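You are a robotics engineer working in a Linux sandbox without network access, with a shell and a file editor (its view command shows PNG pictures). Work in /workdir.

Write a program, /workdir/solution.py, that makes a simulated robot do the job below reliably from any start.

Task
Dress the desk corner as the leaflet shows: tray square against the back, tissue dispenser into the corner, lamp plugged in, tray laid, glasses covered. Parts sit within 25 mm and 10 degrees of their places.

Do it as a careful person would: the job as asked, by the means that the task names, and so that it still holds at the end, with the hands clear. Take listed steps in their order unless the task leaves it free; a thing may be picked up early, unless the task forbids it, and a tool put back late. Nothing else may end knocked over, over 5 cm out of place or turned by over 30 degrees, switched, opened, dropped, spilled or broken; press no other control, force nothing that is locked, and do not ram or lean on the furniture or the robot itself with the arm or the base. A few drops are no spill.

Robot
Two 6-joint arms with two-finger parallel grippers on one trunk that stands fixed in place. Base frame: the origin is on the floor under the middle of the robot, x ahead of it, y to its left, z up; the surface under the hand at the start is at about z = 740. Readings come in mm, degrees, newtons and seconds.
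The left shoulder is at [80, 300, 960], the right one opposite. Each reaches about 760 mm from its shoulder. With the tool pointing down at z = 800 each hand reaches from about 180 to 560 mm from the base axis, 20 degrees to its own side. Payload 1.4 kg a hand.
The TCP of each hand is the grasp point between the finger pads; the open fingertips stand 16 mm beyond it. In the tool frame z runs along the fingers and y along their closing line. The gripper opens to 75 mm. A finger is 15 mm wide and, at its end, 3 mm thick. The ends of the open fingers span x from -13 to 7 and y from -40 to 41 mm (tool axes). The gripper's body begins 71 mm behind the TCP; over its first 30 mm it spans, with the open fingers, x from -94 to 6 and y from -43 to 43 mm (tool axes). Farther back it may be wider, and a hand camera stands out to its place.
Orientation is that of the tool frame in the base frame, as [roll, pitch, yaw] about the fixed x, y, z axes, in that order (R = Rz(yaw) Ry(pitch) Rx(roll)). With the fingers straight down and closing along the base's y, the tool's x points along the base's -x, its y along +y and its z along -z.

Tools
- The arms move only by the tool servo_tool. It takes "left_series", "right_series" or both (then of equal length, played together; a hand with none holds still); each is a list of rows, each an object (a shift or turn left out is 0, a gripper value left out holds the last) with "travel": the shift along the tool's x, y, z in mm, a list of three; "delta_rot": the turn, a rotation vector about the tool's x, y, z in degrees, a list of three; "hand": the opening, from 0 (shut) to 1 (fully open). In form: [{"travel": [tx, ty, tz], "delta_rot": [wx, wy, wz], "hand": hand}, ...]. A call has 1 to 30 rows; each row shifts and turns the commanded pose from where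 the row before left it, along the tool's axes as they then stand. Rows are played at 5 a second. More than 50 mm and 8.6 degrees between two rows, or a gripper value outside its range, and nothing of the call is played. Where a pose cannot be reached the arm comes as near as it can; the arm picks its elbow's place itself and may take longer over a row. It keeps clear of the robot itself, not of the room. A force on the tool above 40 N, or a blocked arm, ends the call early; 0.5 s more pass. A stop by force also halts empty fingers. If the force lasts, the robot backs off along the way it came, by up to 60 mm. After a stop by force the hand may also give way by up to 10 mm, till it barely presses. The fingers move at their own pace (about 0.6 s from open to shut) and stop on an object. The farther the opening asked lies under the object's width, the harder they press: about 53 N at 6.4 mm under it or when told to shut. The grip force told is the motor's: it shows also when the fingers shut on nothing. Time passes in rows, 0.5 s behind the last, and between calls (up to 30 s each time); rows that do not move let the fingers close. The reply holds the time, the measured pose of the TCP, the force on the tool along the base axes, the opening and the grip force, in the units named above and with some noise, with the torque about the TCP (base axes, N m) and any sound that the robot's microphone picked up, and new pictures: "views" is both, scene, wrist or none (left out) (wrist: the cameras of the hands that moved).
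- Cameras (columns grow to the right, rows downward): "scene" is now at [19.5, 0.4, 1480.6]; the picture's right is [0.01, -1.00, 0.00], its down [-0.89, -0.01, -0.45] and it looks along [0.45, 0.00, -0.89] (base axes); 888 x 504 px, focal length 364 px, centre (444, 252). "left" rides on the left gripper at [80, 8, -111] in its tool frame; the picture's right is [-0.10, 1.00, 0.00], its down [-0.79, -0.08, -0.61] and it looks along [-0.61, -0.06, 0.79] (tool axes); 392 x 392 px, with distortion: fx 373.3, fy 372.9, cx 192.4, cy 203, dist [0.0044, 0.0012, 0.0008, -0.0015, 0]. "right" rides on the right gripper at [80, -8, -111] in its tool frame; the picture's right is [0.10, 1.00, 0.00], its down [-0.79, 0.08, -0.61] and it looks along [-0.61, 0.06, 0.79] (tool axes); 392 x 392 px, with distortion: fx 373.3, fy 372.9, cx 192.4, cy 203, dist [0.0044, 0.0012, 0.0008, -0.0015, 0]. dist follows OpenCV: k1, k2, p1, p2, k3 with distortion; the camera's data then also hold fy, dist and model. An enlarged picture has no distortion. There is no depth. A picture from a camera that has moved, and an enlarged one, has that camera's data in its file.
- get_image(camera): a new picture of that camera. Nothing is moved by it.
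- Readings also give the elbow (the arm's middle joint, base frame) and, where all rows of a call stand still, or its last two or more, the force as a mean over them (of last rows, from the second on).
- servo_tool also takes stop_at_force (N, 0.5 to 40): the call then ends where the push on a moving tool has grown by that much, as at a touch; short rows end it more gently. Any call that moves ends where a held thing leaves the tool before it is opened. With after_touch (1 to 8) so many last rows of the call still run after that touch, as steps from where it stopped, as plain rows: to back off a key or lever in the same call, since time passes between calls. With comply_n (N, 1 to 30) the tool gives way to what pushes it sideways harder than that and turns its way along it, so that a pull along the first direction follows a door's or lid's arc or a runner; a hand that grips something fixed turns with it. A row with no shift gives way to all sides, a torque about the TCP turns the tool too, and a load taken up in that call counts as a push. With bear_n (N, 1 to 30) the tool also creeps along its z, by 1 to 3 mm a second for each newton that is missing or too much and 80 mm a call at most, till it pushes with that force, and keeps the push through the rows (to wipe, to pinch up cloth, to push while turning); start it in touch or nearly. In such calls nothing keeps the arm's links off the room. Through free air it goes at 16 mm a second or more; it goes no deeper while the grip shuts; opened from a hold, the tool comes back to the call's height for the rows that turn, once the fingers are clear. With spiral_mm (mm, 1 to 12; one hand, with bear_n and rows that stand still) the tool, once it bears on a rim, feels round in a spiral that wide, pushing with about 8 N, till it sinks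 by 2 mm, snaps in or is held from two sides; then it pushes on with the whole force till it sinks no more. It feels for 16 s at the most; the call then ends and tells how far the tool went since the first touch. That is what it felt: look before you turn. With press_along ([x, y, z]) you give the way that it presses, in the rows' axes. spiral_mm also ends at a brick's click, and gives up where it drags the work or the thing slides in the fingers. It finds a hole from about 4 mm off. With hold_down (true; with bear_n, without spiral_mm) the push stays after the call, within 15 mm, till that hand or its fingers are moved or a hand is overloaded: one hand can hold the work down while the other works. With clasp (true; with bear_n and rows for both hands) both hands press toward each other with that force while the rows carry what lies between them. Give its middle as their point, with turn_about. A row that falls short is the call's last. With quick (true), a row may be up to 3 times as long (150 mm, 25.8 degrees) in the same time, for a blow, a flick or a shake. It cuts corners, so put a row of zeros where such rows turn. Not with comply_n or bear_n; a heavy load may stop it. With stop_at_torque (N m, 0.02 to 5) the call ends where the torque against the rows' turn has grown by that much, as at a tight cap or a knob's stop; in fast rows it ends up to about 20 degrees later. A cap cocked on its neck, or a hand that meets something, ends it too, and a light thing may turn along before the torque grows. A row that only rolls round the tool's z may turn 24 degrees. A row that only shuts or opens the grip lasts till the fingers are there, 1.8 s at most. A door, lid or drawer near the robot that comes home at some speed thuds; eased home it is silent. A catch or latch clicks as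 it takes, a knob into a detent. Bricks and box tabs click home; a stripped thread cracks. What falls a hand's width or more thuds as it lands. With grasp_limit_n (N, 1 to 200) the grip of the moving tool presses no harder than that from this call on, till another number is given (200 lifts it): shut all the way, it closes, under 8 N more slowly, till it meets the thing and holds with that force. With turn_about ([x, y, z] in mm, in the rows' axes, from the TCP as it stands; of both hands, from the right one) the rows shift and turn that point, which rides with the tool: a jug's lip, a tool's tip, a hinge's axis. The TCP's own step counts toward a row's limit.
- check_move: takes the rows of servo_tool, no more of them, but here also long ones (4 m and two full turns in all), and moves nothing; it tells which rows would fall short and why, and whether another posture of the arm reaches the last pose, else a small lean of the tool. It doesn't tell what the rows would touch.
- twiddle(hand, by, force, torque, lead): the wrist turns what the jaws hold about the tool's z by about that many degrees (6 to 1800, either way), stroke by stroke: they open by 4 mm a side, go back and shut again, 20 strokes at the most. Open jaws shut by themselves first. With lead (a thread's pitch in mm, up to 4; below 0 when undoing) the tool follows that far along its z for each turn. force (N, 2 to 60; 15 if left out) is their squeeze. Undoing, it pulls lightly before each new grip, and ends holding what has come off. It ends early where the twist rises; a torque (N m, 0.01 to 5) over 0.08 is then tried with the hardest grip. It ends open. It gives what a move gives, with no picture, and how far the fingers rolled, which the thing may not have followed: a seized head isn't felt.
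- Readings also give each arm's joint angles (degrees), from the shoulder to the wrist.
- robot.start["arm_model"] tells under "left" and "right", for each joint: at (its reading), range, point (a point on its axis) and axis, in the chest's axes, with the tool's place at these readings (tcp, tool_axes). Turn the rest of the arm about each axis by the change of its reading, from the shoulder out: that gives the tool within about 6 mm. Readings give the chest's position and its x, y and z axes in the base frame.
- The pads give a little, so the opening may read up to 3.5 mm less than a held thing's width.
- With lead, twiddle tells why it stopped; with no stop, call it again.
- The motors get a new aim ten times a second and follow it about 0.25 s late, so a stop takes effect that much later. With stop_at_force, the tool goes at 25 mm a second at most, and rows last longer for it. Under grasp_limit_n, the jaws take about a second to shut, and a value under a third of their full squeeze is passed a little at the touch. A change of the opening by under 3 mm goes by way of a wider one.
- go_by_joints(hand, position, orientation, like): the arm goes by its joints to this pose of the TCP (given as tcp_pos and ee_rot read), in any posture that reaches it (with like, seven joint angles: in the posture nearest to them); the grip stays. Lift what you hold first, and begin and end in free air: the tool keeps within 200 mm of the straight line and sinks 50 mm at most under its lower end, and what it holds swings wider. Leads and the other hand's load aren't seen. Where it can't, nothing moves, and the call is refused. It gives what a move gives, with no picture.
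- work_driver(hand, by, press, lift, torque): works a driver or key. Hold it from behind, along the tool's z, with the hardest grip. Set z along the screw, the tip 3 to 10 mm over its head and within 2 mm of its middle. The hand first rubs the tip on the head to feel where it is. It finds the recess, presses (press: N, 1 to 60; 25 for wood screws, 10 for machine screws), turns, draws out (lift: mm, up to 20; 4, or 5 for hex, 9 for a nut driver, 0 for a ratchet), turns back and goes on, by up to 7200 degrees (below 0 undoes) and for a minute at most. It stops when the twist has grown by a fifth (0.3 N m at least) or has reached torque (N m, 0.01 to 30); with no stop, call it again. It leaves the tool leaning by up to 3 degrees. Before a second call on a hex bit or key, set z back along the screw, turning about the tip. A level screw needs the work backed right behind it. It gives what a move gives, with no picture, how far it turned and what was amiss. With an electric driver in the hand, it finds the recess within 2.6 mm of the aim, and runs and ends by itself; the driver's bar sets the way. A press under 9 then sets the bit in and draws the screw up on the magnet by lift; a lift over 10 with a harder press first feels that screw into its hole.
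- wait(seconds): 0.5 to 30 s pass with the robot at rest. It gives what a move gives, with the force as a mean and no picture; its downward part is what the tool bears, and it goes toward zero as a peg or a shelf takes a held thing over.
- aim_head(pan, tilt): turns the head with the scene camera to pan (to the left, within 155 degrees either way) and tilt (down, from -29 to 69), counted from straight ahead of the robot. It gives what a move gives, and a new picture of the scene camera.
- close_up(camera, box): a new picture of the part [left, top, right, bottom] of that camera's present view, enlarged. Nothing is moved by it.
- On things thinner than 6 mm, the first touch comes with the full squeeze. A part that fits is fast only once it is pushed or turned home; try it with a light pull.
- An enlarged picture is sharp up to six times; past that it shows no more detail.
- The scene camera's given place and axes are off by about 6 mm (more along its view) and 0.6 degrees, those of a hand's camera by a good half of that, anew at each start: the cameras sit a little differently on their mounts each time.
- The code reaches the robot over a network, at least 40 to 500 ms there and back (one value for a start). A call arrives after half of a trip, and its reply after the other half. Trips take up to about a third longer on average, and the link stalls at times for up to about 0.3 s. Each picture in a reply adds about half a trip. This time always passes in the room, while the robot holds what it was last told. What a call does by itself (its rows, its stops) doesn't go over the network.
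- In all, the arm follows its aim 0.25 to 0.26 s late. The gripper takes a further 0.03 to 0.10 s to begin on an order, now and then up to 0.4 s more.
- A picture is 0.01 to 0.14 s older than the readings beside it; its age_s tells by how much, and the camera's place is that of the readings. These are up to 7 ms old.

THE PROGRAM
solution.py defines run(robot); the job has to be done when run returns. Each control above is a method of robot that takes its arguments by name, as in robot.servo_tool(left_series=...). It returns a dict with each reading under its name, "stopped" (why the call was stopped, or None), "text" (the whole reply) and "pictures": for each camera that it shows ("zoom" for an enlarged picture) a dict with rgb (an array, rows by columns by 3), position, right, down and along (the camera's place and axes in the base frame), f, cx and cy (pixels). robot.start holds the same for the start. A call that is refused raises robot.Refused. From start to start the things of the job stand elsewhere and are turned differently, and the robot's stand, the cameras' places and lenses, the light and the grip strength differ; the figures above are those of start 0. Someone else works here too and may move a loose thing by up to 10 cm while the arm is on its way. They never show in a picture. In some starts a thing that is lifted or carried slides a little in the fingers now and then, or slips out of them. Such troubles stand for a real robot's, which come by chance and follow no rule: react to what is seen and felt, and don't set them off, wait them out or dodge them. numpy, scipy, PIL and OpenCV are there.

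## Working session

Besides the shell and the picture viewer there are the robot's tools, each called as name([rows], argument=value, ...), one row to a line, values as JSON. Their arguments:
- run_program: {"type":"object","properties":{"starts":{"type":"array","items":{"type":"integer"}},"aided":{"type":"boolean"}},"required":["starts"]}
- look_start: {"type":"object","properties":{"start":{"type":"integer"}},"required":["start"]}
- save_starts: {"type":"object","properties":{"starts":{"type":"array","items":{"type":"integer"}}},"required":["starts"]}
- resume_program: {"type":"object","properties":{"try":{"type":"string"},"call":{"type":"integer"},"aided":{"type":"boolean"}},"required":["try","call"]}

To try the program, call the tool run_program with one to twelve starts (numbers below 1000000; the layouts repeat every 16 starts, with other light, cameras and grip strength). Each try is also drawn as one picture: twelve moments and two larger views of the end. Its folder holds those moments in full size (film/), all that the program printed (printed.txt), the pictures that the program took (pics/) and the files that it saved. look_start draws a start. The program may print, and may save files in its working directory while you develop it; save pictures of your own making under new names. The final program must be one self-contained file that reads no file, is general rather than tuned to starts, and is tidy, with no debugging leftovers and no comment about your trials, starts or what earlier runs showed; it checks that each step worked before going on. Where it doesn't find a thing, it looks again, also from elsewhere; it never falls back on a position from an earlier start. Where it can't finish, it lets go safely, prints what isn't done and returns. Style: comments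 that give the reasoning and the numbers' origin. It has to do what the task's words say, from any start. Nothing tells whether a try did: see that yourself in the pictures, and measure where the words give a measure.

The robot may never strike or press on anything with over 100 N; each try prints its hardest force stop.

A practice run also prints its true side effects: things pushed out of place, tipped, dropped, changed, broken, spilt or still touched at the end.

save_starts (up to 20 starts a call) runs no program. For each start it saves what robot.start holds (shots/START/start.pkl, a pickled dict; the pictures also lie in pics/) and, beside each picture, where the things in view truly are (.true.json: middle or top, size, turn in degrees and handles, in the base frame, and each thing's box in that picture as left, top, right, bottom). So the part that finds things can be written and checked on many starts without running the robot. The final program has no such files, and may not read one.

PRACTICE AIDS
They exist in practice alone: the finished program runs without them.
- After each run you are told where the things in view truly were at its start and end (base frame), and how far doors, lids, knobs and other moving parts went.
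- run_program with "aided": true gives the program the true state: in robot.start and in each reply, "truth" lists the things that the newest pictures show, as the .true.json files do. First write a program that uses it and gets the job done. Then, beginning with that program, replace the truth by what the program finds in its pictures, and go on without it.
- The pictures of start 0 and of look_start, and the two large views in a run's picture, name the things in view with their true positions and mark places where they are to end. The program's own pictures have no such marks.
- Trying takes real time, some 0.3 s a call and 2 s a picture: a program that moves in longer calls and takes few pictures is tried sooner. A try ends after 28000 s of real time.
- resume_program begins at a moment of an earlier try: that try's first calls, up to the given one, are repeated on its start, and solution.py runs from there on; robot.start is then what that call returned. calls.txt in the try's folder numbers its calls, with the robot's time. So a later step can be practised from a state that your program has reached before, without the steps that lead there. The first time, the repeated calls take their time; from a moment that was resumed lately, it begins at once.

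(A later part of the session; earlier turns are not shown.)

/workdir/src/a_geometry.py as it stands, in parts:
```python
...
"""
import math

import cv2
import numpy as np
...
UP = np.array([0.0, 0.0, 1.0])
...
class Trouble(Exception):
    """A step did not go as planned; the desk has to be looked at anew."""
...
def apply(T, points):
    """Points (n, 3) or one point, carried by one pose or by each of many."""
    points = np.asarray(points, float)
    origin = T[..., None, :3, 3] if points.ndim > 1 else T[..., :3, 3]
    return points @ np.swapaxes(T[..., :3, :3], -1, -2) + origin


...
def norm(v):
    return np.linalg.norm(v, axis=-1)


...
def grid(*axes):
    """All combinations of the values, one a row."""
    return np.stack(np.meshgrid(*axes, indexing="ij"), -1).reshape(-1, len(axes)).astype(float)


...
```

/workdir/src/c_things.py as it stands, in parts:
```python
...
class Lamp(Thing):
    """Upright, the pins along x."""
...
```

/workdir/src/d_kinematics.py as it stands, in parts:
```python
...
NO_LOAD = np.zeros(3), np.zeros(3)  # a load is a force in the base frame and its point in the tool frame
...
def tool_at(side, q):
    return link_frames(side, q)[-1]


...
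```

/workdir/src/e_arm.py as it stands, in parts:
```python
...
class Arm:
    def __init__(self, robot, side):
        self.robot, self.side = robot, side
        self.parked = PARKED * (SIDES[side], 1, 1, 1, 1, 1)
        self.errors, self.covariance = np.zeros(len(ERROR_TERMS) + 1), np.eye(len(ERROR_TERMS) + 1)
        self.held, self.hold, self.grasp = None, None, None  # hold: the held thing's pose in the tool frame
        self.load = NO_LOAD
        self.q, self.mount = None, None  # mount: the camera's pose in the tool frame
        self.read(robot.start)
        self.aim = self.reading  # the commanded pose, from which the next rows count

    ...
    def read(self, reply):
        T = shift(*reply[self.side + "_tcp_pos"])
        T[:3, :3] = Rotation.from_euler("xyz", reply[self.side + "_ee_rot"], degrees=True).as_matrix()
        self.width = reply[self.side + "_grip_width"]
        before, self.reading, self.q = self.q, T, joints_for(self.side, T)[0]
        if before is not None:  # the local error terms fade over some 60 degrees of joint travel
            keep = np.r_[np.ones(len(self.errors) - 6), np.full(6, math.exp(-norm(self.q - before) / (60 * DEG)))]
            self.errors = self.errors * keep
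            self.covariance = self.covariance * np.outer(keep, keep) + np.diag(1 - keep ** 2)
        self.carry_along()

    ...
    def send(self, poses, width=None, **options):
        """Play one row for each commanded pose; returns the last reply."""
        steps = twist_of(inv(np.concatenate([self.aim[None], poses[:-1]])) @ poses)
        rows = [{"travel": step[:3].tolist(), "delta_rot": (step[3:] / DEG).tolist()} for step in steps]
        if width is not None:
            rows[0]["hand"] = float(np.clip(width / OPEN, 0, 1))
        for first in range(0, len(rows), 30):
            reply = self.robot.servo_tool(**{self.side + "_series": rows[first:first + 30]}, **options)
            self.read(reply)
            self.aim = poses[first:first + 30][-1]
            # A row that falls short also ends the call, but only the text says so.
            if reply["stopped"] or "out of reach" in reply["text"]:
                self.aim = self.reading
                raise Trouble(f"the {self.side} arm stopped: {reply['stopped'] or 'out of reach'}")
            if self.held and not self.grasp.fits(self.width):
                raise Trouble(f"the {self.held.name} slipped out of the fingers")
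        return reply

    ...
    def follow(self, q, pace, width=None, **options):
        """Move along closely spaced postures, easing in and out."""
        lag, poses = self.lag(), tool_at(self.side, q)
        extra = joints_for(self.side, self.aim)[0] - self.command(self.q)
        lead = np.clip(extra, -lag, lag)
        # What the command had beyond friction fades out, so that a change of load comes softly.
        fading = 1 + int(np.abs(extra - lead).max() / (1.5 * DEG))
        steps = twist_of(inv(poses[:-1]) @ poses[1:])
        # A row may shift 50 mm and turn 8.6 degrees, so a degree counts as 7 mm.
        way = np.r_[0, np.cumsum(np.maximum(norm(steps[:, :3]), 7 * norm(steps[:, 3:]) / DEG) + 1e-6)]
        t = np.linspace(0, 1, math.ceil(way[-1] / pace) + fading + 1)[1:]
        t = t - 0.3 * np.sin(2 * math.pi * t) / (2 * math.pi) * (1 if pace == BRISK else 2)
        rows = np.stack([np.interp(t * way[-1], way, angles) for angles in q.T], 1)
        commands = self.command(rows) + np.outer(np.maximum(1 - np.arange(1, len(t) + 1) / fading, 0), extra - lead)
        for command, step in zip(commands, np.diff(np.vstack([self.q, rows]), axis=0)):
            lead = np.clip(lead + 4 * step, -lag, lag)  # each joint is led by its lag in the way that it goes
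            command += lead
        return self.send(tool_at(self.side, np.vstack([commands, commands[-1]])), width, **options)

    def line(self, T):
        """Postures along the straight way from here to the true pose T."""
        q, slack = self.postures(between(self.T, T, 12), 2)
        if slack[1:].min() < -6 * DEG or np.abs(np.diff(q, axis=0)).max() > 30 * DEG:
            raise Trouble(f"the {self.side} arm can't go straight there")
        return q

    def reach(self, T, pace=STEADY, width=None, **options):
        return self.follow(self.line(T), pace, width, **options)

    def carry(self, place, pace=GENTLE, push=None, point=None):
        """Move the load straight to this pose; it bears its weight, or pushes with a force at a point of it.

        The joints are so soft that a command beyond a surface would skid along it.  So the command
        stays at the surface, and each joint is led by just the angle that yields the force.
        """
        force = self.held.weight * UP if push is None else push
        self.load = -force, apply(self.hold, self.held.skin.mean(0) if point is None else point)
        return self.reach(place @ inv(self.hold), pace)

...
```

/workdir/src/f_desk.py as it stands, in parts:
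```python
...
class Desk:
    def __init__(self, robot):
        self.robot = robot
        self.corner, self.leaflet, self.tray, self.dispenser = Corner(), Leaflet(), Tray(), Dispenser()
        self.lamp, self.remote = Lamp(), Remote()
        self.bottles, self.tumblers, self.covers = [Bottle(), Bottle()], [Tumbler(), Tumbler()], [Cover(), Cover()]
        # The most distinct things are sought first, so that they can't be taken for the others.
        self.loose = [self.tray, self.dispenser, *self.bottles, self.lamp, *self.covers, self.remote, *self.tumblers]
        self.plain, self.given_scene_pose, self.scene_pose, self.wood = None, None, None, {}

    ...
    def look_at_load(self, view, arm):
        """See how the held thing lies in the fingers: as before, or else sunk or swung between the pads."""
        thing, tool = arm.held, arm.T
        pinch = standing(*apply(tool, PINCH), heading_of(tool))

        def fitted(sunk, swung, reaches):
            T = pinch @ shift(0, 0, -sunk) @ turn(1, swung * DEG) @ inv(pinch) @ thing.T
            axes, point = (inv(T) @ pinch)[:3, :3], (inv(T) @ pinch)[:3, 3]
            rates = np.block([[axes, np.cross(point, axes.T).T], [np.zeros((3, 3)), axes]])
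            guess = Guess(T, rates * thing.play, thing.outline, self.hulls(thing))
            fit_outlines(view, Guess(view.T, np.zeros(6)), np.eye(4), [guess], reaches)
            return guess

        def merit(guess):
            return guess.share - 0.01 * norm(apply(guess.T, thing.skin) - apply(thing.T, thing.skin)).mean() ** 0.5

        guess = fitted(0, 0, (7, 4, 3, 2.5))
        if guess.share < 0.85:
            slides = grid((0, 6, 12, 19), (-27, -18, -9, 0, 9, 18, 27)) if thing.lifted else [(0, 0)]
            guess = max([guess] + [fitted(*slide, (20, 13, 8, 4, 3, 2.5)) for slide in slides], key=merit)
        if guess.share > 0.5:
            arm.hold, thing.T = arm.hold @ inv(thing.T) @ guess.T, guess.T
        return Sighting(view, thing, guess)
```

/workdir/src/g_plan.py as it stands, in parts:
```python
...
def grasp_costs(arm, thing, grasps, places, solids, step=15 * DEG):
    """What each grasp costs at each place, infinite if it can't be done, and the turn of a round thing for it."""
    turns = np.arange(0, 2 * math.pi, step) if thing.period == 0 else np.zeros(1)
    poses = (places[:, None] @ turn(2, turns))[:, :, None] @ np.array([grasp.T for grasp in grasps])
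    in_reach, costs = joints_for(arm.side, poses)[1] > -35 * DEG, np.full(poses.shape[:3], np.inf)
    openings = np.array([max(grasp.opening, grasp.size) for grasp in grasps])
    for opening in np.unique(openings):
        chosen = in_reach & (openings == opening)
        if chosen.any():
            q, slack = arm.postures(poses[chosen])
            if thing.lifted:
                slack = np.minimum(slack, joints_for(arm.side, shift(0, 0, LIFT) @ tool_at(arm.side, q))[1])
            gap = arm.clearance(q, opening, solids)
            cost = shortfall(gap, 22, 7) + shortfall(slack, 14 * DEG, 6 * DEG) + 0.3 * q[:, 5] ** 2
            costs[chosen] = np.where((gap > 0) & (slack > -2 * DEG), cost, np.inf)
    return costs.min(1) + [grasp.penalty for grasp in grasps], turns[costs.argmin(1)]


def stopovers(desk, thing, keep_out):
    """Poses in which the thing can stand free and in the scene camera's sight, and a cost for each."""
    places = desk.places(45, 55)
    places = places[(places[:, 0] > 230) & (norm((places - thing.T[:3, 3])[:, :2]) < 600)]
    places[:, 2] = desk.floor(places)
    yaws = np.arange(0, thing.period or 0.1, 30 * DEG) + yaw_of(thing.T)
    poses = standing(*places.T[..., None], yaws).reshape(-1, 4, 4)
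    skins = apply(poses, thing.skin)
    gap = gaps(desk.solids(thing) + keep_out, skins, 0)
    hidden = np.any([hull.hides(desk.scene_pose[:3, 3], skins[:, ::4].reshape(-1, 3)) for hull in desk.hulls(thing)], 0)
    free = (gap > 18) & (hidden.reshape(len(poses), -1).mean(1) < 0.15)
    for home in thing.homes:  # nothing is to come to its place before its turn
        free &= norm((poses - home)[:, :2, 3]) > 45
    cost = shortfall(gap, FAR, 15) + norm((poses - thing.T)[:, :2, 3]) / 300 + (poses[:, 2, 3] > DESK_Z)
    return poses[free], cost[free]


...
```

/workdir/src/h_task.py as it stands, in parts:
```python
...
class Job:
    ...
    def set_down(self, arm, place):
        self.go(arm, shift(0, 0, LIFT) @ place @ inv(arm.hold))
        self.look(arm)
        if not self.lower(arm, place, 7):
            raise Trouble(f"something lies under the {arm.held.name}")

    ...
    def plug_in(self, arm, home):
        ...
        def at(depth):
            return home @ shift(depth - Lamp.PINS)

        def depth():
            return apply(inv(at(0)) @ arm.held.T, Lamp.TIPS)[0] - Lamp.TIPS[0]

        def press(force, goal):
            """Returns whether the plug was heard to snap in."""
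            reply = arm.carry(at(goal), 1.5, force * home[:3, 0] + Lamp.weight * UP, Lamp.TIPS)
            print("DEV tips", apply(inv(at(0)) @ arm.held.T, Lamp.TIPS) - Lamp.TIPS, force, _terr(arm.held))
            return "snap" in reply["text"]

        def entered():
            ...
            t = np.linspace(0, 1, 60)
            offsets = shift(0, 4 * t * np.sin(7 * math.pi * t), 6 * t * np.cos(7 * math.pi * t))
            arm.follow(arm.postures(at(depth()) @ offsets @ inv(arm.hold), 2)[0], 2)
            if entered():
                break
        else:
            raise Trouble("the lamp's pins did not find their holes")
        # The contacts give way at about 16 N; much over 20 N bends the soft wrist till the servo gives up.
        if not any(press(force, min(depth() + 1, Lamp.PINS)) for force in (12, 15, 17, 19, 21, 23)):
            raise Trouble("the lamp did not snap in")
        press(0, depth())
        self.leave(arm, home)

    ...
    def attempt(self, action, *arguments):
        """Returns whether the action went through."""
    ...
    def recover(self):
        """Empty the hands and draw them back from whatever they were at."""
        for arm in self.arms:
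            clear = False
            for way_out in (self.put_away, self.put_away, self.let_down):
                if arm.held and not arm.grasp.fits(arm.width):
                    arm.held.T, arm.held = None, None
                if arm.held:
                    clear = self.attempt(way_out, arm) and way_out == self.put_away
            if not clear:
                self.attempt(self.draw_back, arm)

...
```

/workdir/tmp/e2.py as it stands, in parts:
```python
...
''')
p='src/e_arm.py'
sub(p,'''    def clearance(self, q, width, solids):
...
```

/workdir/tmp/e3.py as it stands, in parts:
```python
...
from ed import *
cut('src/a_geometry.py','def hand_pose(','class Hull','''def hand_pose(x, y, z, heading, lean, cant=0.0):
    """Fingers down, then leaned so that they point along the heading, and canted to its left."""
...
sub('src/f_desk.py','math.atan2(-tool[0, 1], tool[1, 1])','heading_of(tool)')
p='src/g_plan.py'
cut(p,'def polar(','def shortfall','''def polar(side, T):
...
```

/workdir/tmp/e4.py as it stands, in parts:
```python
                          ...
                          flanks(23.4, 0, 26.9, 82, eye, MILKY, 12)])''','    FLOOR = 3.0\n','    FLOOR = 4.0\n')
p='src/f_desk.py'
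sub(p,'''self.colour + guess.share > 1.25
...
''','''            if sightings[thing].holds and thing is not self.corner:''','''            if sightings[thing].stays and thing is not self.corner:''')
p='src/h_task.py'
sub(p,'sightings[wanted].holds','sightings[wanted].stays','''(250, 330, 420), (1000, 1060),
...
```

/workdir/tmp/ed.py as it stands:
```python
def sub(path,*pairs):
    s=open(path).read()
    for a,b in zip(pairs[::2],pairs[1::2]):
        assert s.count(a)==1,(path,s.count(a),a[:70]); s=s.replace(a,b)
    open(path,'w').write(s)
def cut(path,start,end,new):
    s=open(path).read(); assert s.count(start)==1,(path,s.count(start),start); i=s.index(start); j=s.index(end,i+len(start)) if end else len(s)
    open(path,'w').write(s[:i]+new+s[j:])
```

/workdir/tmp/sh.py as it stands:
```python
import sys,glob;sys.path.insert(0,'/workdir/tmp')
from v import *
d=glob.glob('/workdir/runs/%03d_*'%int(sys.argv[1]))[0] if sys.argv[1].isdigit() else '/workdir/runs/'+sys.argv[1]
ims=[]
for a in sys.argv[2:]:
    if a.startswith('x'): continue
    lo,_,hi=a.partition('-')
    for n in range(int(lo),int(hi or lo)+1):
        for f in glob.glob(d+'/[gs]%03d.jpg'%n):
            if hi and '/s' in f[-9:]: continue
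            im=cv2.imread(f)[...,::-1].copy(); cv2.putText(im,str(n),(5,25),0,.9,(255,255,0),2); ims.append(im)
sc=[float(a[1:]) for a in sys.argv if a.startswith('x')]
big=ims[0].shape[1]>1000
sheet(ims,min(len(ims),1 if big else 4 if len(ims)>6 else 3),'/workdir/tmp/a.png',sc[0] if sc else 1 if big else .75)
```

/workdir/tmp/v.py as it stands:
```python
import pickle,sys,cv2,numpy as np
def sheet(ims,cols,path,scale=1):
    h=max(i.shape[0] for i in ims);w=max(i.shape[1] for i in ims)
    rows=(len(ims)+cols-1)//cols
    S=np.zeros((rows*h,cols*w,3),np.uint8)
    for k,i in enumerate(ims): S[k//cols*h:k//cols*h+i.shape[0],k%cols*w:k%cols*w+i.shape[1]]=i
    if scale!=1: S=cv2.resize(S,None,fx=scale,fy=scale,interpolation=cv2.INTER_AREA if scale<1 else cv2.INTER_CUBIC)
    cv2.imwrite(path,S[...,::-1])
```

```bash
cd /workdir; cat > tmp/p.py <<'E'
from ed import *
cut('src/f_desk.py','        def merit(guess):\n','        if guess.share > 0.5:\n            arm.hold','''        def merit(guess):
            return guess.share - 0.01 * norm(apply(guess.T, thing.skin) - apply(thing.T, thing.skin)).mean() ** 0.5

        wide = (20, 13, 8, 4, 3, 2.5)
        guess = max(fitted(0, 0, (7, 4, 3, 2.5)), fitted(0, 0, wide), key=merit)
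        if guess.share < 0.92 and thing.lifted:
            slid = max((fitted(*slide, wide) for slide in grid((0, 6, 12, 19), range(-27, 28, 9))), key=merit)
            # Among so many tries one fits a little better by chance; a real slide halves the misfit.
            if 1.05 - slid.share < 0.5 * (1.05 - guess.share):
                guess = slid
''')
sub('src/h_task.py','''            reply = arm.carry(at(goal), 1.5, force * home[:3, 0] + Lamp.weight * UP, Lamp.TIPS)
''','''            reply = arm.carry(at(goal), 1.5, force * home[:3, 0] + Lamp.weight * UP, Lamp.TIPS)
''')
E
PYTHONPATH=tmp python3 tmp/p.py; awk -F'[# ]' '$2>=150 && $2<=260' runs/024_start14/dev.txt | grep -v -E '^#[0-9]+ [gs][0-9]{3} ' | cut -c1-220 | head -60
```

```text
#156 DEV tips [-3.8  1.9 -2.1] 0 (-2,1,1,1d tilt80)
#157 DEV tips [-4.3  0.9 -3.5] 2.5 (-3,-0,0,1d tilt80)
#158 DEV tips [-4.5  0.5 -3.6] 5 (-3,-1,0,1d tilt80)
#159 DEV tips [-5.3 -0.7 -3.6] 8 (-4,-2,0,1d tilt80)
#160 DEV tips [-4.8  0.6 -0.8] 3 (-3,-1,1,1d tilt80)
#162 DEV tips [-4.3  0.6 -6.2] 2.5 (-3,-1,1,0d tilt80)
#163 DEV tips [-4.8 -0.4 -5.4] 5 (-3,-2,1,1d tilt79)
#164 DEV tips [-5.2 -1.2 -5.3] 8 (-4,-2,1,1d tilt79)
#173 DEV tips [-3.5  0.5 -3.6] 0 (-1,0,0,1d tilt80)
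#174 DEV tips [-4.  -0.3 -4. ] 2.5 (-3,-1,-0,1d tilt80)
#175 DEV tips [-4.2 -1.  -3.8] 5 (-3,-1,0,0d tilt79)
#176 DEV tips [-4.9 -1.7 -4.2] 8 (-4,-2,-0,0d tilt79)
#177 DEV tips [-4.3  0.2 -1.9] 3 (-3,-1,1,1d tilt80)
#179 DEV tips [2.1 0.5 4.8] 2.5 (-3,0,-0,0d tilt81)
#180 DEV tips [ 2.  -0.5  4.5] 5 (-3,-1,-0,0d tilt81)
#181 DEV tips [ 1.6 -1.6  4.5] 8 (-3,-2,-0,0d tilt81)
#188 DEV tips [-3.7 -0.1 -3. ] 0 (-1,1,-0,1d tilt80)
#189 DEV tips [-3.9 -0.8 -3.2] 2.5 (-2,-0,1,1d tilt79)
#190 DEV tips [-4.3 -1.6 -3.4] 5 (-3,-1,0,0d tilt80)
#191 DEV tips [-5.1 -2.7 -2.8] 8 (-4,-2,0,0d tilt79)
#192 DEV tips [-4.5 -1.2 -2.3] 3 (-3,-1,0,-0d tilt80)
#194 DEV tips [-4.1  0.2 -4.4] 2.5 (-3,-0,0,1d tilt79)
#195 DEV tips [-4.5 -0.6 -4.4] 5 (-3,-1,0,1d tilt79)
#196 DEV tips [-5.1 -1.6 -4.3] 8 (-4,-2,1,0d tilt79)
#196 the lamp's pins did not find their holes
#206 DEV put lamp [ 1.7 -1.6  1.6 -0.1 -0.2 -0.1]
#217 DEV move left lamp 7.6 [486.8 -60.4 793.5] True 13
#226 DEV took lamp 41.1 [ 0.  -0.2 -0.4]
#239 DEV tips [-3.5  1.3 -2.7] 0 (-2,-0,0,-0d tilt82)
#240 DEV tips [-4.   0.7 -4. ] 2.5 (-3,-1,-0,1d tilt81)
#241 DEV tips [-4.1  0.  -3.8] 5 (-3,-1,0,1d tilt81)
#242 DEV tips [-4.8 -1.1 -3.7] 8 (-3,-2,0,0d tilt82)
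#243 DEV tips [-4.3  0.7 -1.8] 3 (-3,-1,-0,0d tilt82)
#245 DEV tips [ 1.9 -0.2  3.8] 2.5 (-3,-1,-0,0d tilt83)
#246 DEV tips [ 2.2 -1.   3.3] 5 (-2,-1,-1,-0d tilt83)
#247 DEV tips [ 2.1 -1.9  3.3] 8 (-4,-2,-1,-0d tilt83)
#256 DEV tips [1.9 2.  4.5] 0 (-1,1,1,0d tilt83)
#257 DEV tips [3.5 1.5 4.4] 2.5 (-1,1,0,0d tilt83)
#258 DEV tips [4.1 0.9 4.1] 5 (-1,0,0,0d tilt83)
#259 DEV tips [ 4.4 -0.   3.9] 8 (-1,-1,-0,0d tilt83)
#260 DEV tips [5.2 1.4 4.1] 3 (-0,1,0,0d tilt83)
```

```bash
cd /workdir; awk -F'[# ]' '$2>=260 && $2<=330' runs/024_start14/dev.txt | grep -v -E '^#[0-9]+ [gs][0-9]{3} ' | cut -c1-260 | head -40; grep -h -i "snap" runs/02[124]*/dev.txt | cut -c1-200 | sort | uniq -c | sort -rn | head -20
```

```text
#260 DEV tips [5.2 1.4 4.1] 3 (-0,1,0,0d tilt83)
#262 DEV tips [5.7 1.8 4.2] 2.5 (-1,1,0,0d tilt83)
#263 DEV tips [5.3 0.7 4. ] 5 (-1,0,0,0d tilt83)
#264 DEV tips [4.7 0.1 3.7] 8 (-2,-0,-0,0d tilt83)
#265 DEV tips [ 4.1 -1.4  3.1] 12 (-2,-2,-1,0d tilt83)
#266 DEV tips [ 4.1 -2.   3.3] 15 (-3,-2,-1,-0d tilt83)
#267 DEV tips [ 4.3 -2.9  3. ] 17 (-3,-3,-1,-0d tilt83)
#268 DEV tips [ 4.5 -3.1  2.9] 19 (-4,-3,-1,-0d tilt83)
#269 DEV tips [ 4.6 -3.8  2.9] 21 (-4,-4,-1,-0d tilt83)
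#270 REPLY servo_tool stops so far: 1|stopped in row 7 (left hand): the arm was blocked; the commanded pose is now the measured one
#270 the left arm stopped: stopped in row 7 (left hand): the arm was blocked; the commanded pose is now the measured one
#271 REPLY servo_tool stops so far: 1
#272 REPLY servo_tool stops so far: 1
#273 REPLY servo_tool stops so far: 1
#274 REPLY servo_tool stops so far: 1
#275 REPLY servo_tool stops so far: 1
#276 REPLY servo_tool stops so far: 1
#277 REPLY servo_tool stops so far: 1
#278 REPLY servo_tool stops so far: 1
#279 REPLY servo_tool stops so far: 1
#280 REPLY servo_tool stops so far: 1
#281 REPLY servo_tool stops so far: 1
#281 DEV put lamp [ 4.6  7.2  1.   1.2 -1.   1.3]
#282 REPLY servo_tool stops so far: 1
#283 REPLY servo_tool stops so far: 1
#284 REPLY servo_tool stops so far: 1
#285 REPLY servo_tool stops so far: 1
#286 REPLY servo_tool stops so far: 1
#287 REPLY servo_tool stops so far: 1
#288 REPLY go_by_joints stops so far: 1
#292 DEV move left lamp 7.6 [486.8 -60.4 793.5] True 13
#293 REPLY servo_tool stops so far: 1
#294 REPLY servo_tool stops so far: 1
#295 REPLY servo_tool stops so far: 1
#296 REPLY servo_tool stops so far: 1
#297 REPLY servo_tool stops so far: 1
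#298 REPLY servo_tool stops so far: 1
#299 REPLY servo_tool stops so far: 1
#300 REPLY servo_tool stops so far: 1
#301 REPLY servo_tool stops so far: 1
      2 #133 REPLY servo_tool heard: snap
      1 #320 REPLY servo_tool heard: snap|stops so far: 2|stopped in row 6 (left hand): the arm was blocked; the commanded pose is now the measured one
      1 #231 REPLY servo_tool heard: snap
      1 #229 REPLY servo_tool heard: snap
      1 #176 REPLY servo_tool heard: snap
      1 #173 REPLY servo_tool heard: snap
      1 #172 REPLY servo_tool heard: snap
      1 #159 REPLY servo_tool heard: snap
      1 #157 REPLY servo_tool heard: snap
      1 #154 REPLY servo_tool heard: snap
      1 #143 REPLY servo_tool heard: snap
      1 #140 REPLY servo_tool heard: snap
      1 #134 REPLY servo_tool heard: snap
      1 #131 REPLY servo_tool heard: snap
      1 #130 REPLY servo_tool heard: snap
```

```bash
cd /workdir; cat > tmp/p.py <<'E'
from ed import *
sub('src/a_geometry.py','import math\n','import math\nfrom collections import Counter\n')
sub('src/e_arm.py','''        self.load = NO_LOAD
''','''        self.load, self.mishaps = NO_LOAD, Counter()  # mishaps: how often each grasp has gone wrong
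''','''        self.width = reply[self.side + "_grip_width"]
''','''        self.width, self.told = reply[self.side + "_grip_width"], reply.get("text", "")
''','''"out of reach" in reply["text"]''','''"out of reach" in self.told''',
'return self.send(tool_at(self.side, np.vstack','self.send(tool_at(self.side, np.vstack',
'return self.follow(self.line(T)','self.follow(self.line(T)','return self.reach(place @','self.reach(place @')
sub('src/g_plan.py','costs.min(1) + [grasp.penalty for grasp in grasps]','costs.min(1) + [grasp.penalty + 2 * arm.mishaps[grasp] for grasp in grasps]',
'''        free &= norm((poses - home)[:, :2, 3]) > 45
''','''        free &= norm((poses - home)[:, :2, 3]) > 45
    for place in desk.uneven:
        free &= norm((poses - place)[:, :2, 3]) > 100
''')
sub('src/f_desk.py','''        self.plain, self.given''','''        self.uneven = []  # places where a load came down on something unseen
        self.plain, self.given''')
sub('src/h_task.py','''            raise Trouble(f"something lies under''','''            self.desk.uneven.append(place)
            raise Trouble(f"something lies under''',
'''            """Returns whether the plug was heard to snap in."""
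            reply = arm.carry''','''            arm.carry''','''            return "snap" in reply["text"]
''','',
'''        if not any(press(force, min(depth() + 1, Lamp.PINS)) for force in (12, 15, 17, 19, 21, 23)):
''','''        for force in (12, 15, 17, 19, 21, 23):
            if not self.attempt(press, force, min(depth() + 1, Lamp.PINS)) or "snap" in arm.told:
                break
        if "snap" not in arm.told:
''','''            clear = False
''','''            clear = False
            arm.mishaps[arm.grasp] += not arm.is_parked
''')
E
PYTHONPATH=tmp python3 tmp/p.py; python3 tmp/build.py tmp/dev.py
```

```text
(no output)
```

run_program(starts=[4,9,11,13], aided=true)

```text
start 4: the program ran to its end; ended at 1355 s after 513 calls; force stops 0; side effects: none; picture: runs/027_start4/film.png
truly, at the start (base frame, mm): guest tray middle [369.0, 161.0, 749.0], turned -88.0 degrees; tissue dispenser middle [274.0, 507.0, 769.0], turned 172.0 degrees; mini water bottle middle [308.0, -186.0, 808.0], turned 62.0 degrees; small tumbler middle [509.0, -61.0, 781.0], turned -14.0 degrees; glass cover middle [241.0, -72.0, 748.0], turned -87.0 degrees; mini water bottle middle [503.0, -201.0, 808.0], turned -132.0 degrees; small tumbler middle [409.0, -125.0, 781.0], turned -47.0 degrees; glass cover middle [209.0, -188.0, 748.0], turned -4.0 degrees; plug-in lamp middle [350.0, 695.0, 771.0], turned -88.0 degrees; leaflet middle [691.0, -192.0, 873.0], turned -93.0 degrees
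truly, at the end (base frame, mm): guest tray middle [373.0, 185.0, 749.0], turned -91.0 degrees; tissue dispenser middle [396.0, 525.0, 769.0], turned 180.0 degrees; mini water bottle middle [451.0, 295.0, 812.0], turned 126.0 degrees; small tumbler middle [509.0, -61.0, 781.0], turned -14.0 degrees; glass cover middle [241.0, -72.0, 748.0], turned -87.0 degrees; mini water bottle middle [449.0, 87.0, 812.0], turned -123.0 degrees; small tumbler middle [409.0, -125.0, 781.0], turned -47.0 degrees; glass cover middle [209.0, -188.0, 748.0], turned -4.0 degrees; plug-in lamp middle [488.0, 190.0, 825.0], turned -90.0 degrees
the fingers met something on the way to the bottle
the remote is not where it was
the remote is not where it was
the remote is not where it was
the left arm stopped: out of reach
the left arm can't go straight there
the left arm can't go straight there
the left arm stopped: stopped in row 1 (left hand): the force on the tool changed by as much as was asked; the commanded pose now lies on the row's line, as far along as the tool got
the remote can't be found
the remote can't be found
the remote can't be found
the remote can't be found
the remote can't be found
the remote can't be found
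Not done: the remote, the left tumbler, the right tumbler, the left cover, the right cover
calls 513 cpu 94

start 9: the program ran to its end; ended at 1088 s after 386 calls; force stops 0; side effects: none; picture: runs/027_start9/film.png
truly, at the start (base frame, mm): guest tray middle [328.0, 58.0, 749.0], turned 8.0 degrees; tissue dispenser middle [312.0, 349.0, 769.0], turned 38.0 degrees; mini water bottle middle [283.0, -262.0, 808.0], turned -1.0 degrees; small tumbler middle [365.0, -261.0, 781.0], turned 97.0 degrees; glass cover middle [300.0, -172.0, 748.0], turned -126.0 degrees; mini water bottle middle [408.0, -149.0, 808.0], turned 120.0 degrees; small tumbler middle [256.0, -397.0, 781.0], turned -66.0 degrees; glass cover middle [210.0, -306.0, 748.0], turned -177.0 degrees; television handset middle [431.0, 547.0, 749.0], turned 102.0 degrees; plug-in lamp middle [242.0, 578.0, 771.0], turned -108.0 degrees
truly, at the end (base frame, mm): guest tray middle [377.0, 86.0, 749.0], turned 90.0 degrees; tissue dispenser middle [242.0, 744.0, 769.0], turned 38.0 degrees; mini water bottle middle [283.0, -262.0, 808.0], turned -1.0 degrees; small tumbler middle [365.0, -261.0, 781.0], turned 97.0 degrees; glass cover middle [300.0, -172.0, 748.0], turned -126.0 degrees; mini water bottle middle [408.0, -149.0, 808.0], turned 120.0 degrees; small tumbler middle [256.0, -397.0, 781.0], turned -66.0 degrees; glass cover middle [210.0, -306.0, 748.0], turned -177.0 degrees; television handset middle [431.0, 547.0, 749.0], turned 102.0 degrees; plug-in lamp middle [242.0, 578.0, 771.0], turned -108.0 degrees
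the tissue dispenser can't be found
the tissue dispenser can't be found
the tissue dispenser can't be found
the tissue dispenser can't be found
the tissue dispenser can't be found
the tissue dispenser can't be found
the tissue dispenser can't be found
the tissue dispenser can't be found
the tissue dispenser can't be found
the tissue dispenser can't be found
Not done: the tissue dispenser, the lamp, the left bottle, the right bottle, the remote, the left tumbler, the right tumbler, the left cover, the right cover
calls 386 cpu 78

start 11: the program ran to its end; ended at 843 s after 425 calls; force stops 0; side effects: none; picture: runs/027_start11/film.png
truly, at the start (base frame, mm): guest tray middle [327.0, -9.0, 749.0], turned -97.0 degrees; tissue dispenser middle [384.0, 288.0, 769.0], turned 151.0 degrees; mini water bottle middle [451.0, -437.0, 808.0], turned 155.0 degrees; small tumbler middle [349.0, -280.0, 781.0], turned 135.0 degrees; glass cover middle [222.0, -265.0, 748.0], turned 8.0 degrees; mini water bottle middle [581.0, -150.0, 808.0], turned 110.0 degrees; small tumbler middle [355.0, -446.0, 781.0], turned -109.0 degrees; glass cover middle [259.0, -374.0, 748.0], turned 153.0 degrees; television handset middle [463.0, 493.0, 749.0], turned 76.0 degrees; plug-in lamp middle [219.0, 463.0, 771.0], turned -116.0 degrees
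truly, at the end (base frame, mm): guest tray middle [376.0, -19.0, 749.0], turned -90.0 degrees; tissue dispenser middle [395.0, 326.0, 769.0], turned -180.0 degrees; mini water bottle middle [449.0, 96.0, 812.0], turned -159.0 degrees; small tumbler middle [330.0, 94.0, 785.0], turned -171.0 degrees; glass cover middle [329.0, -117.0, 820.0], turned 14.0 degrees; mini water bottle middle [448.0, -115.0, 812.0], turned 140.0 degrees; small tumbler middle [330.0, -115.0, 785.0], turned -26.0 degrees; glass cover middle [328.0, 93.0, 820.0], turned -86.0 degrees; television handset middle [362.0, -9.0, 753.0], turned -90.0 degrees; plug-in lamp middle [488.0, -10.0, 825.0], turned -91.0 degrees
The desk corner is dressed.
calls 425 cpu 61

start 13: the program ran to its end; ended at 457 s after 251 calls; force stops 0; side effects: none; picture: runs/027_start13/film.png
truly, at the start (base frame, mm): guest tray middle [327.0, 69.0, 749.0], turned -95.0 degrees; tissue dispenser middle [368.0, 365.0, 769.0], turned -12.0 degrees; mini water bottle middle [426.0, -165.0, 808.0], turned -67.0 degrees; small tumbler middle [291.0, -353.0, 781.0], turned 57.0 degrees; glass cover middle [253.0, -173.0, 748.0], turned 26.0 degrees; mini water bottle middle [393.0, -256.0, 808.0], turned 119.0 degrees; small tumbler middle [486.0, -249.0, 781.0], turned -92.0 degrees; glass cover middle [225.0, -264.0, 748.0], turned -90.0 degrees; plug-in lamp middle [355.0, 612.0, 771.0], turned -89.0 degrees; leaflet middle [692.0, -260.0, 873.0], turned -82.0 degrees
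truly, at the end (base frame, mm): guest tray middle [376.0, 83.0, 749.0], turned -90.0 degrees; tissue dispenser middle [396.0, 426.0, 769.0], turned 0.0 degrees; mini water bottle middle [449.0, 195.0, 812.0], turned -30.0 degrees; small tumbler middle [291.0, -353.0, 781.0], turned 57.0 degrees; glass cover middle [253.0, -173.0, 748.0], turned 26.0 degrees; mini water bottle middle [447.0, -16.0, 812.0], turned 108.0 degrees; small tumbler middle [486.0, -249.0, 781.0], turned -92.0 degrees; glass cover middle [225.0, -264.0, 748.0], turned -90.0 degrees; television handset middle [577.0, 601.0, 749.0], turned -169.0 degrees; plug-in lamp middle [488.0, 90.0, 825.0], turned -90.0 degrees
no way was found to bring the remote
no way was found to bring the remote
no way was found to bring the remote
no way was found to bring the remote
no way was found to bring the remote
no way was found to bring the remote
no way was found to bring the remote
no way was found to bring the remote
no way was found to bring the remote
no way was found to bring the remote
Not done: the remote, the left tumbler, the right tumbler, the left cover, the right cover
calls 251 cpu 50
```

```bash
cd /workdir; grep -n -E "DEV move left remote|bottle" runs/027_start4/dev.txt | head -20; awk -F'[# ]' '$2>=165 && $2<=330' runs/027_start4/dev.txt | grep -v -E '^#[0-9]+ s[0-9]{3} ' | sed -E 's/ (des|tra|tis|lam|cov|tum):[^ ]+( tilt[0-9]+\))?//g' | cut -c1-200 | head -70
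```

```text
49:#155 DEV move left bottle 0.5 [445.7 293.3 744. ] True 4
52:#165 the fingers met something on the way to the bottle
54:#175 DEV move left bottle 0.7 [445.7 293.3 744. ] True 5
57:#185 DEV took bottle 48.0 [-0.2  0.2  0.7]
60:#194 DEV put bottle [ 2.8 -0.5  1.3  0.1 -0.5 -0.1]
63:#205 DEV move right bottle 0.7 [445.7  83.3 744. ] True 5
66:#213 DEV took bottle 47.8 [ 0.1 -0.4 -0.5]
69:#223 DEV put bottle [ 0.7  1.3  0.9  0.1 -0.1  0.1]
72:#234 DEV move left remote 28.5 [284.9 663.4 740. ] False 610
76:#248 DEV move left remote 29.9 [284.9 663.4 740. ] False 611
80:#262 DEV move left remote 32.5 [284.9 663.4 740. ] False 610
84:#276 DEV move left remote 33.2 [284.9 663.4 740. ] False 606
#165 the fingers met something on the way to the bottle
#175 DEV move left bottle 0.7 [445.7 293.3 744. ] True 5
#179 g033 l [ 272. -116.  895.] d [-0.4  0.3  0.1] [-0.  -0.1 -0.1] n147 sh0.94 u0.8 bot:0.5/1.0/1.0(-1,-2,1) bot:-0.3/0.9/0.1(-1,-2,0)
#181 g034 l [ 288. -149.  860.] d [ 0.2 -0.1  0.2] [ 0.  -0.1 -0. ] n112 sh0.88 u0.6 bot:-0.3/0.9/1.0(-1,-2,1)
#185 DEV took bottle 48.0 [-0.2  0.2  0.7]
#187 g035 l [ 307. -184.  864.] d [-0.1 -0.   0.1] [-0.  0.  0.]  *bot:-0.5/0.8/0.9(1,1,2)
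#190 g036 l [444. 295. 866.] d [-0.1  0.   0.1] [ 0.   0.  -0.1] n91 sh0.84 u0.3 *bot:-0.3/0.8/0.9(-3,-1,2 tilt1)
#194 DEV put bottle [ 2.8 -0.5  1.3  0.1 -0.5 -0.1]
#198 g037 l [370. 294. 900.] d [ 0.1  0.8 -0.3] [ 0.  -0.3  0. ] n233 sh0.94 u1.5 bot:0.8/0.9/1.0(-2,-1,1)
#205 DEV move right bottle 0.7 [445.7  83.3 744. ] True 5
#209 g039 r [ 429. -233.  893.] d [-0.8  0.2  0.9] [-0.1 -0.1  0.1] n153 sh0.88 u1.0 bot:0.4/0.9/1.0(-1,-3,1)
#211 g040 r [ 462. -220.  861.] d [ 0.1 -0.5 -0. ] [ 0.  -0.1 -0. ] n125 sh0.91 u0.8 bot:-0.2/0.9/1.0(-1,-2,0)
#213 DEV took bottle 47.8 [ 0.1 -0.4 -0.5]
#215 g041 r [ 499. -205.  864.] d [-0.1  0.3 -0.3] [-0.1  0.   0. ] n26 sh0.98 u0.7 *bot:-0.3/0.8/0.9(-2,-3,1)
#217 g042 r [443.  82. 867.] d [-0.4  1.  -0.7] [-0.2  0.  -0.1] n64 sh1.00 u1.0 *bot:-0.2/0.8/0.9(-2,-3,0) bot:0.0/1.0/0.0(-0,-1,1)
#223 DEV put bottle [ 0.7  1.3  0.9  0.1 -0.1  0.1]
#227 g043 r [378.  43. 896.] d [ 0.2 -1.4  1.2] [ 0.2 -0.   0.1] n260 sh0.96 u2.0 bot:0.7/1.0/0.3(-1,-1,1) bot:0.6/1.0/1.0(-2,-3,1)
#234 DEV move left remote 28.5 [284.9 663.4 740. ] False 610
#238 g045 l [590. 313. 806.] d [0. 0. 0.] [-0. -0. -0.] n30 sh0.39 u0.2 rem:-0.5/0.4/0.2X(-5,-1,1,1d)
#238 the remote is not where it was
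#248 DEV move left remote 29.9 [284.9 663.4 740. ] False 611
#252 g047 l [589. 314. 805.] d [-0.5  1.2 -0.8] [-0.3 -0.1  0.1] n30 sh0.37 u0.2 rem:0.1/0.4/0.2X(-5,-1,1,1d)
#252 the remote is not where it was
#262 DEV move left remote 32.5 [284.9 663.4 740. ] False 610
#266 g049 l [589. 313. 803.] d [-0.1 -0.1  0. ] [-0.  0.  0.] n30 sh0.40 u0.3 rem:1.0/0.4/0.3X(-5,-1,1,1d)
#266 the remote is not where it was
#276 DEV move left remote 33.2 [284.9 663.4 740. ] False 606
#280 g051 l [589. 311. 832.] d [ 0.2 -0.2 -0.5] [ 0.  -0.  -0.1] n30 sh0.83 u0.5 rem:1.0/0.8/0.2(2,-1,1,-1d)
#282 g052 l [591. 310. 796.] d [-0.1  0.2 -0.4] [ 0.1 -0.   0. ] n31 sh0.81 u0.5 rem:1.0/0.8/0.3(2,-1,0,-1d)
#287 DEV took remote 42.4 [ 0.7 -0.2 -0.2]
#289 g053 l [594. 309. 796.] d [-0.   0.1 -0.1] [ 0.  0. -0.]  *rem:1.0/0.8/0.3(1,-1,-2,-1d tilt4)
#290 REPLY servo_tool left hand out of reach, approached as far as the arm can: row 19 (row 19: joint 4 at its end (1 is at the shoulder); short by 8.0 mm and 0.0 degrees)
#290 the left arm stopped: out of reach
#290 the left arm can't go straight there
#290 the left arm can't go straight there
#291 REPLY servo_tool stopped in row 1 (left hand): the force on the tool changed by as much as was asked; the commanded pose now lies on the row's line, as far along as the tool got
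#291 the left arm stopped: stopped in row 1 (left hand): the force on the tool changed by as much as was asked; the commanded pose now lies on the row's line, as far along as the tool got
#293 REPLY servo_tool heard: thud
#304 g055 r [ 558. -119.  952.] d [ 0.3  0.3 -1. ] [-0.1  0.2  0.2] n251 sh0.95 u1.2 bot:0.0/1.0/0.7(-1,-1,1) bot:0.5/1.0/0.9(-1,-3,1)
#306 g056 r [ 558. -118. 1010.] d [ 0.3  0.2 -0. ] [-0.1  0.   0. ] n376 sh0.84 u0.7 bot:0.4/0.7/0.7X(-1,-1,1) bot:0.9/1.0/1.0(-1,-2,1)
#312 g057 l [293. 709. 950.] d [0.7 0.2 0.1] [ 0.   0.  -0.1] n38 sh0.96 u0.7
#315 g058 l [590. 302. 950.] d [-0.3  0.   0.3] [-0.  -0.  -0.1] 
#318 g059 l [286. 107. 951.] d [-0.4 -0.5  0.1] [ 0.2 -0.1  0. ] n137 sh0.64 u0.9
#320 g060 l [ 500.  138. 1010.] d [-0.3 -0.   0.1] [-0.1 -0.3  0.1] n275 sh0.73 u2.5 bot:-0.8/0.7/0.3X(-1,-2,1)
#322 g061 l [ 530.  301. 1008.] d [-0.3  0.2  0. ] [-0.  -0.1 -0. ] n91 sh0.57 u0.7 bot:0.3/0.5/0.6X(-1,-1,1)
#325 g062 l [501. 460. 949.] d [-0.2 -1.7  0.1] [ 0.2 -0.   0.4] n63 sh0.79 u2.2
#328 g063 l [368.  44. 950.] d [0.3 0.7 0. ] [-0.1  0.1 -0.2] n200 sh0.73 u1.3
#330 g064 l [ 339.  402. 1010.] d [ 0.8 -0.1  0.8] [ 0.  -0.4  0.4] n196 sh0.90 u2.3 bot:0.2/0.9/0.3(-0,1,1) bot:-0.4/1.0/0.8(-1,-1,1)
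```

```bash
cd /workdir; sed -n 7,50p runs/027_start9/dev.txt | sed -E 's/ (des|tra|bot|lam|cov|tum):[^ ]+( tilt[0-9]+\))?//g' | cut -c1-200; grep -c . runs/027_start9/dev.txt; ls runs/027_start9/s0*.jpg | head -3
```

```text
#46 s007 tra(0,-0,-0,-0d) tis(0,0,0,0d) bot(-0,-1,1) bot(0,-0,1) lam(1,-0,-0,-1d tilt90) cov(1,-1,1) cov(0,-1,1) remMISSING tum(0,-0,-0) tum(0,0,-0)
#49 g008 r [ 559. -119. 1007.] d [1.5 0.1 0.6] [-0.   0.1  0.2] n266 sh0.88 u1.2 tis:0.8/1.0/0.9(0,1,0,0d)
#51 g009 r [ 461. -299.  952.] d [-1.4 -1.7 -0.3] [ 0.1 -0.1 -0.1] n540 sh0.81 u1.5 tis:0.6/1.0/1.0(0,1,0,0d)
#57 g010 l [366. 555. 949.] d [-0.9 -0.7  0.8] [ 0.1  0.  -0.1] n42 sh0.83 u0.6 tis:1.0/0.7/0.3(0,1,0,0d)
#60 g011 l [ 293. -107.  951.] d [-1.1 -0.3  1.4] [ 0.2  0.1 -0. ] n283 sh0.82 u1.4
#62 g012 l [ 531.  300. 1010.] d [0.1 0.3 0.3] [ 0.  -0.1  0.3] n256 sh0.60 u1.1
#65 g013 l [588. 301. 949.] d [ 0.  -0.1 -0.2] [ 0.  0. -0.] 
#68 g014 l [ 587.  302. 1008.] d [0. 0. 0.] [ 0. -0. -0.] 
#70 g015 l [ 210.   40. 1013.] d [-0.3  0.1  0.6] [ 0.1 -0.1  0. ] n30 sh0.67 u0.6
#72 g016 l [584. 300. 949.] d [-0.  -0.2  0.2] [-0.1  0.1  0.2] n95 sh0.56 u0.8
#74 g017 l [211. 561. 952.] d [0.3 0.4 1.3] [0.3 0.1 0.2] n221 sh0.94 u1.5 tis:1.0/1.0/0.9(-0,1,0,0d)
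#74 DEV move left tissue dispenser 1.5 [240.7 744.8 740. ] False 3
#77 g018 l [271. 320. 893.] d [-0.4  0.2  0.5] [-0.1  0.1  0.1] n93 sh0.98 u0.7 tis:1.0/1.0/0.5(-1,1,0,0d) rem:1.0/0.9/0.3(1,1,0,-0d)
#79 g019 l [290. 335. 850.] d [ 0.2 -0.2  0. ] [-0.   0.1  0.1] n85 sh0.98 u0.5 tis:1.0/1.0/0.4(-0,1,0,0d) rem:1.0/0.9/0.3(0,1,0,-0d)
#84 DEV took tissue dispenser 28.8 [-0.4 -0.6  1.4]
#86 g020 l [308. 349. 843.] d [-0.1 -0.4 -0.7] [-0.1  0.   0.1] n24 sh0.92 u0.4 *tis:1.0/1.0/0.3(-0,-0,0,0d tilt1) rem:1.0/0.9/0.2(1,1,0,-0d)
#89 g021 l [239. 741. 837.] d [-0.4 -1.2  1.8] [0.  0.  0.2]  *tis:0.8/0.9/0.3(-1,1,1,0d tilt1)
#95 DEV put tissue dispenser [-0.5  1.9  1.   0.  -0.1  0.1]
#99 g022 l [199. 715. 896.] d [ 0.3 -0.   0.9] [ 0.   0.1 -0. ] n60 sh1.00 u0.7 tis:0.9/1.0/0.5(-2,2,0,0d)
#105 s023 tra(1,-0,-1,-0d) tisMISSING bot(-0,-1,1) bot(0,-0,1) lam(1,-0,-0,-1d tilt90) cov(1,-1,1) cov(0,-1,1) rem(1,1,0,-0d) tum(0,-0,-0) tum(0,0,-0)
#108 g024 r [ 558. -119. 1006.] d [0.3 0.5 0.6] [-0.1  0.1  0.2] n186 sh0.86 u1.1 rem:1.0/0.9/0.0(1,1,0,-0d)
#110 g025 r [ 460. -299.  951.] d [-0.6 -0.9  0.4] [-0.  -0.1 -0.1] n499 sh0.76 u1.2 rem:-0.7/0.8/0.2(2,1,1,-0d)
#116 g026 l [363. 556. 951.] d [ 0.1  0.  -0.6] [-0.1 -0.1 -0. ] n84 sh0.78 u0.7 rem:1.0/0.7/0.8(2,1,0,-0d)
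#119 g027 l [ 294. -107.  950.] d [-0.2 -0.1  0.7] [ 0.2  0.1 -0.2] n293 sh0.83 u1.1
#121 g028 l [ 530.  301. 1009.] d [0.4 0.2 0. ] [-0.7  0.2 -0.4] n177 sh0.51 u3.3
#124 g029 l [590. 301. 949.] d [-1.5 -0.9  0.2] [ 0.2 -0.2 -0.2] n6 sh1.00 u0.5
#127 g030 l [ 589.  302. 1008.] d [ 0.   0.  -0.1] [-0. -0. -0.] n17 sh0.82 u1.3
#129 g031 l [ 210.   40. 1011.] d [0.2 0.  0.5] [ 0.   0.1 -0. ] n30 sh0.67 u0.7
#131 g032 l [588. 297. 949.] d [0.1 0.1 0.5] [ 0.3 -0.   0. ] n184 sh0.47 u1.1
#133 g033 l [ 295. -107.  948.] d [-0.6  0.1 -0.3] [-0.2 -0.1  0.1] n342 sh0.85 u1.1
#135 g034 l [344. 404. 951.] d [ 0.4  0.3 -0.2] [0.3 0.1 0.1] n314 sh0.61 u1.3
#137 g035 l [212. 557. 948.] d [-1.8 -0.2 -0.1] [ 0.1 -0.3  0.2] n154 sh0.91 u2.4 rem:1.0/0.8/0.6(2,1,1,1d)
#143 g036 r [ 210. -561.  948.] d [ 1.7 -1.8  0.8] [ 0.1 -0.1  0.1] n240 sh0.85 u1.7
#145 g037 r [295. 107. 952.] d [-0.3 -0.8 -0.2] [0.1 0.1 0.1] n138 sh0.82 u0.8 rem:1.0/1.0/0.2(1,1,0,0d)
#145 DEV slide left 24 14 [129.  -46.   24.5]
#152 g038 l [320. 188. 856.] d [0.3 0.9 0.1] [-0.1  0.   0. ] n22 sh0.85 u0.9
#154 g039 l [337. 189. 809.] d [-0.1 -0.  -0. ] [-0.  0. -0.] n18 sh0.96 u0.9
#156 DEV took tray 12.8 [ 0.2  0.2 -0.3]
#158 g040 l [329. 197. 765.] d [ 0. -0.  0.] [-0.1 -0.   0. ]  *tra:1.0/0.7/0.1X(1,0,-1,-1d)
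#158 DEV tray [-5.3 -0.5] [ 0.3 -0.4 -0.8 -0. ] (1,0,-1,-1d)
#160 g041 l [286. 214. 764.] d [0. 0. 0.] [ 0. -0.  0.]  *tra:1.0/0.9/0.1X(3,1,0,-0d)
#160 DEV tray [-10.7   0.7] [-0.  -0.1 -0.8 -0. ] (3,1,0,-0d)
#162 g042 l [263. 223. 764.] d [ 0. -0.  0.] [-0. -0.  0.]  *tra:1.0/1.0/0.1X(4,1,0,0d)
#162 DEV tray [4.2 0.7] [-0.2 -0.7  0.7 -0. ] (4,1,0,0d)
135
runs/027_start9/s007.jpg
runs/027_start9/s023.jpg
runs/027_start9/s049.jpg
```

```bash
cd /workdir; python3 tmp/sh.py 027_start9 8-17 24-35 x0.45; cp tmp/a.png tmp/b.png; python3 tmp/sh.py 027_start9 23 x0.8
```

```text
(no output)
```

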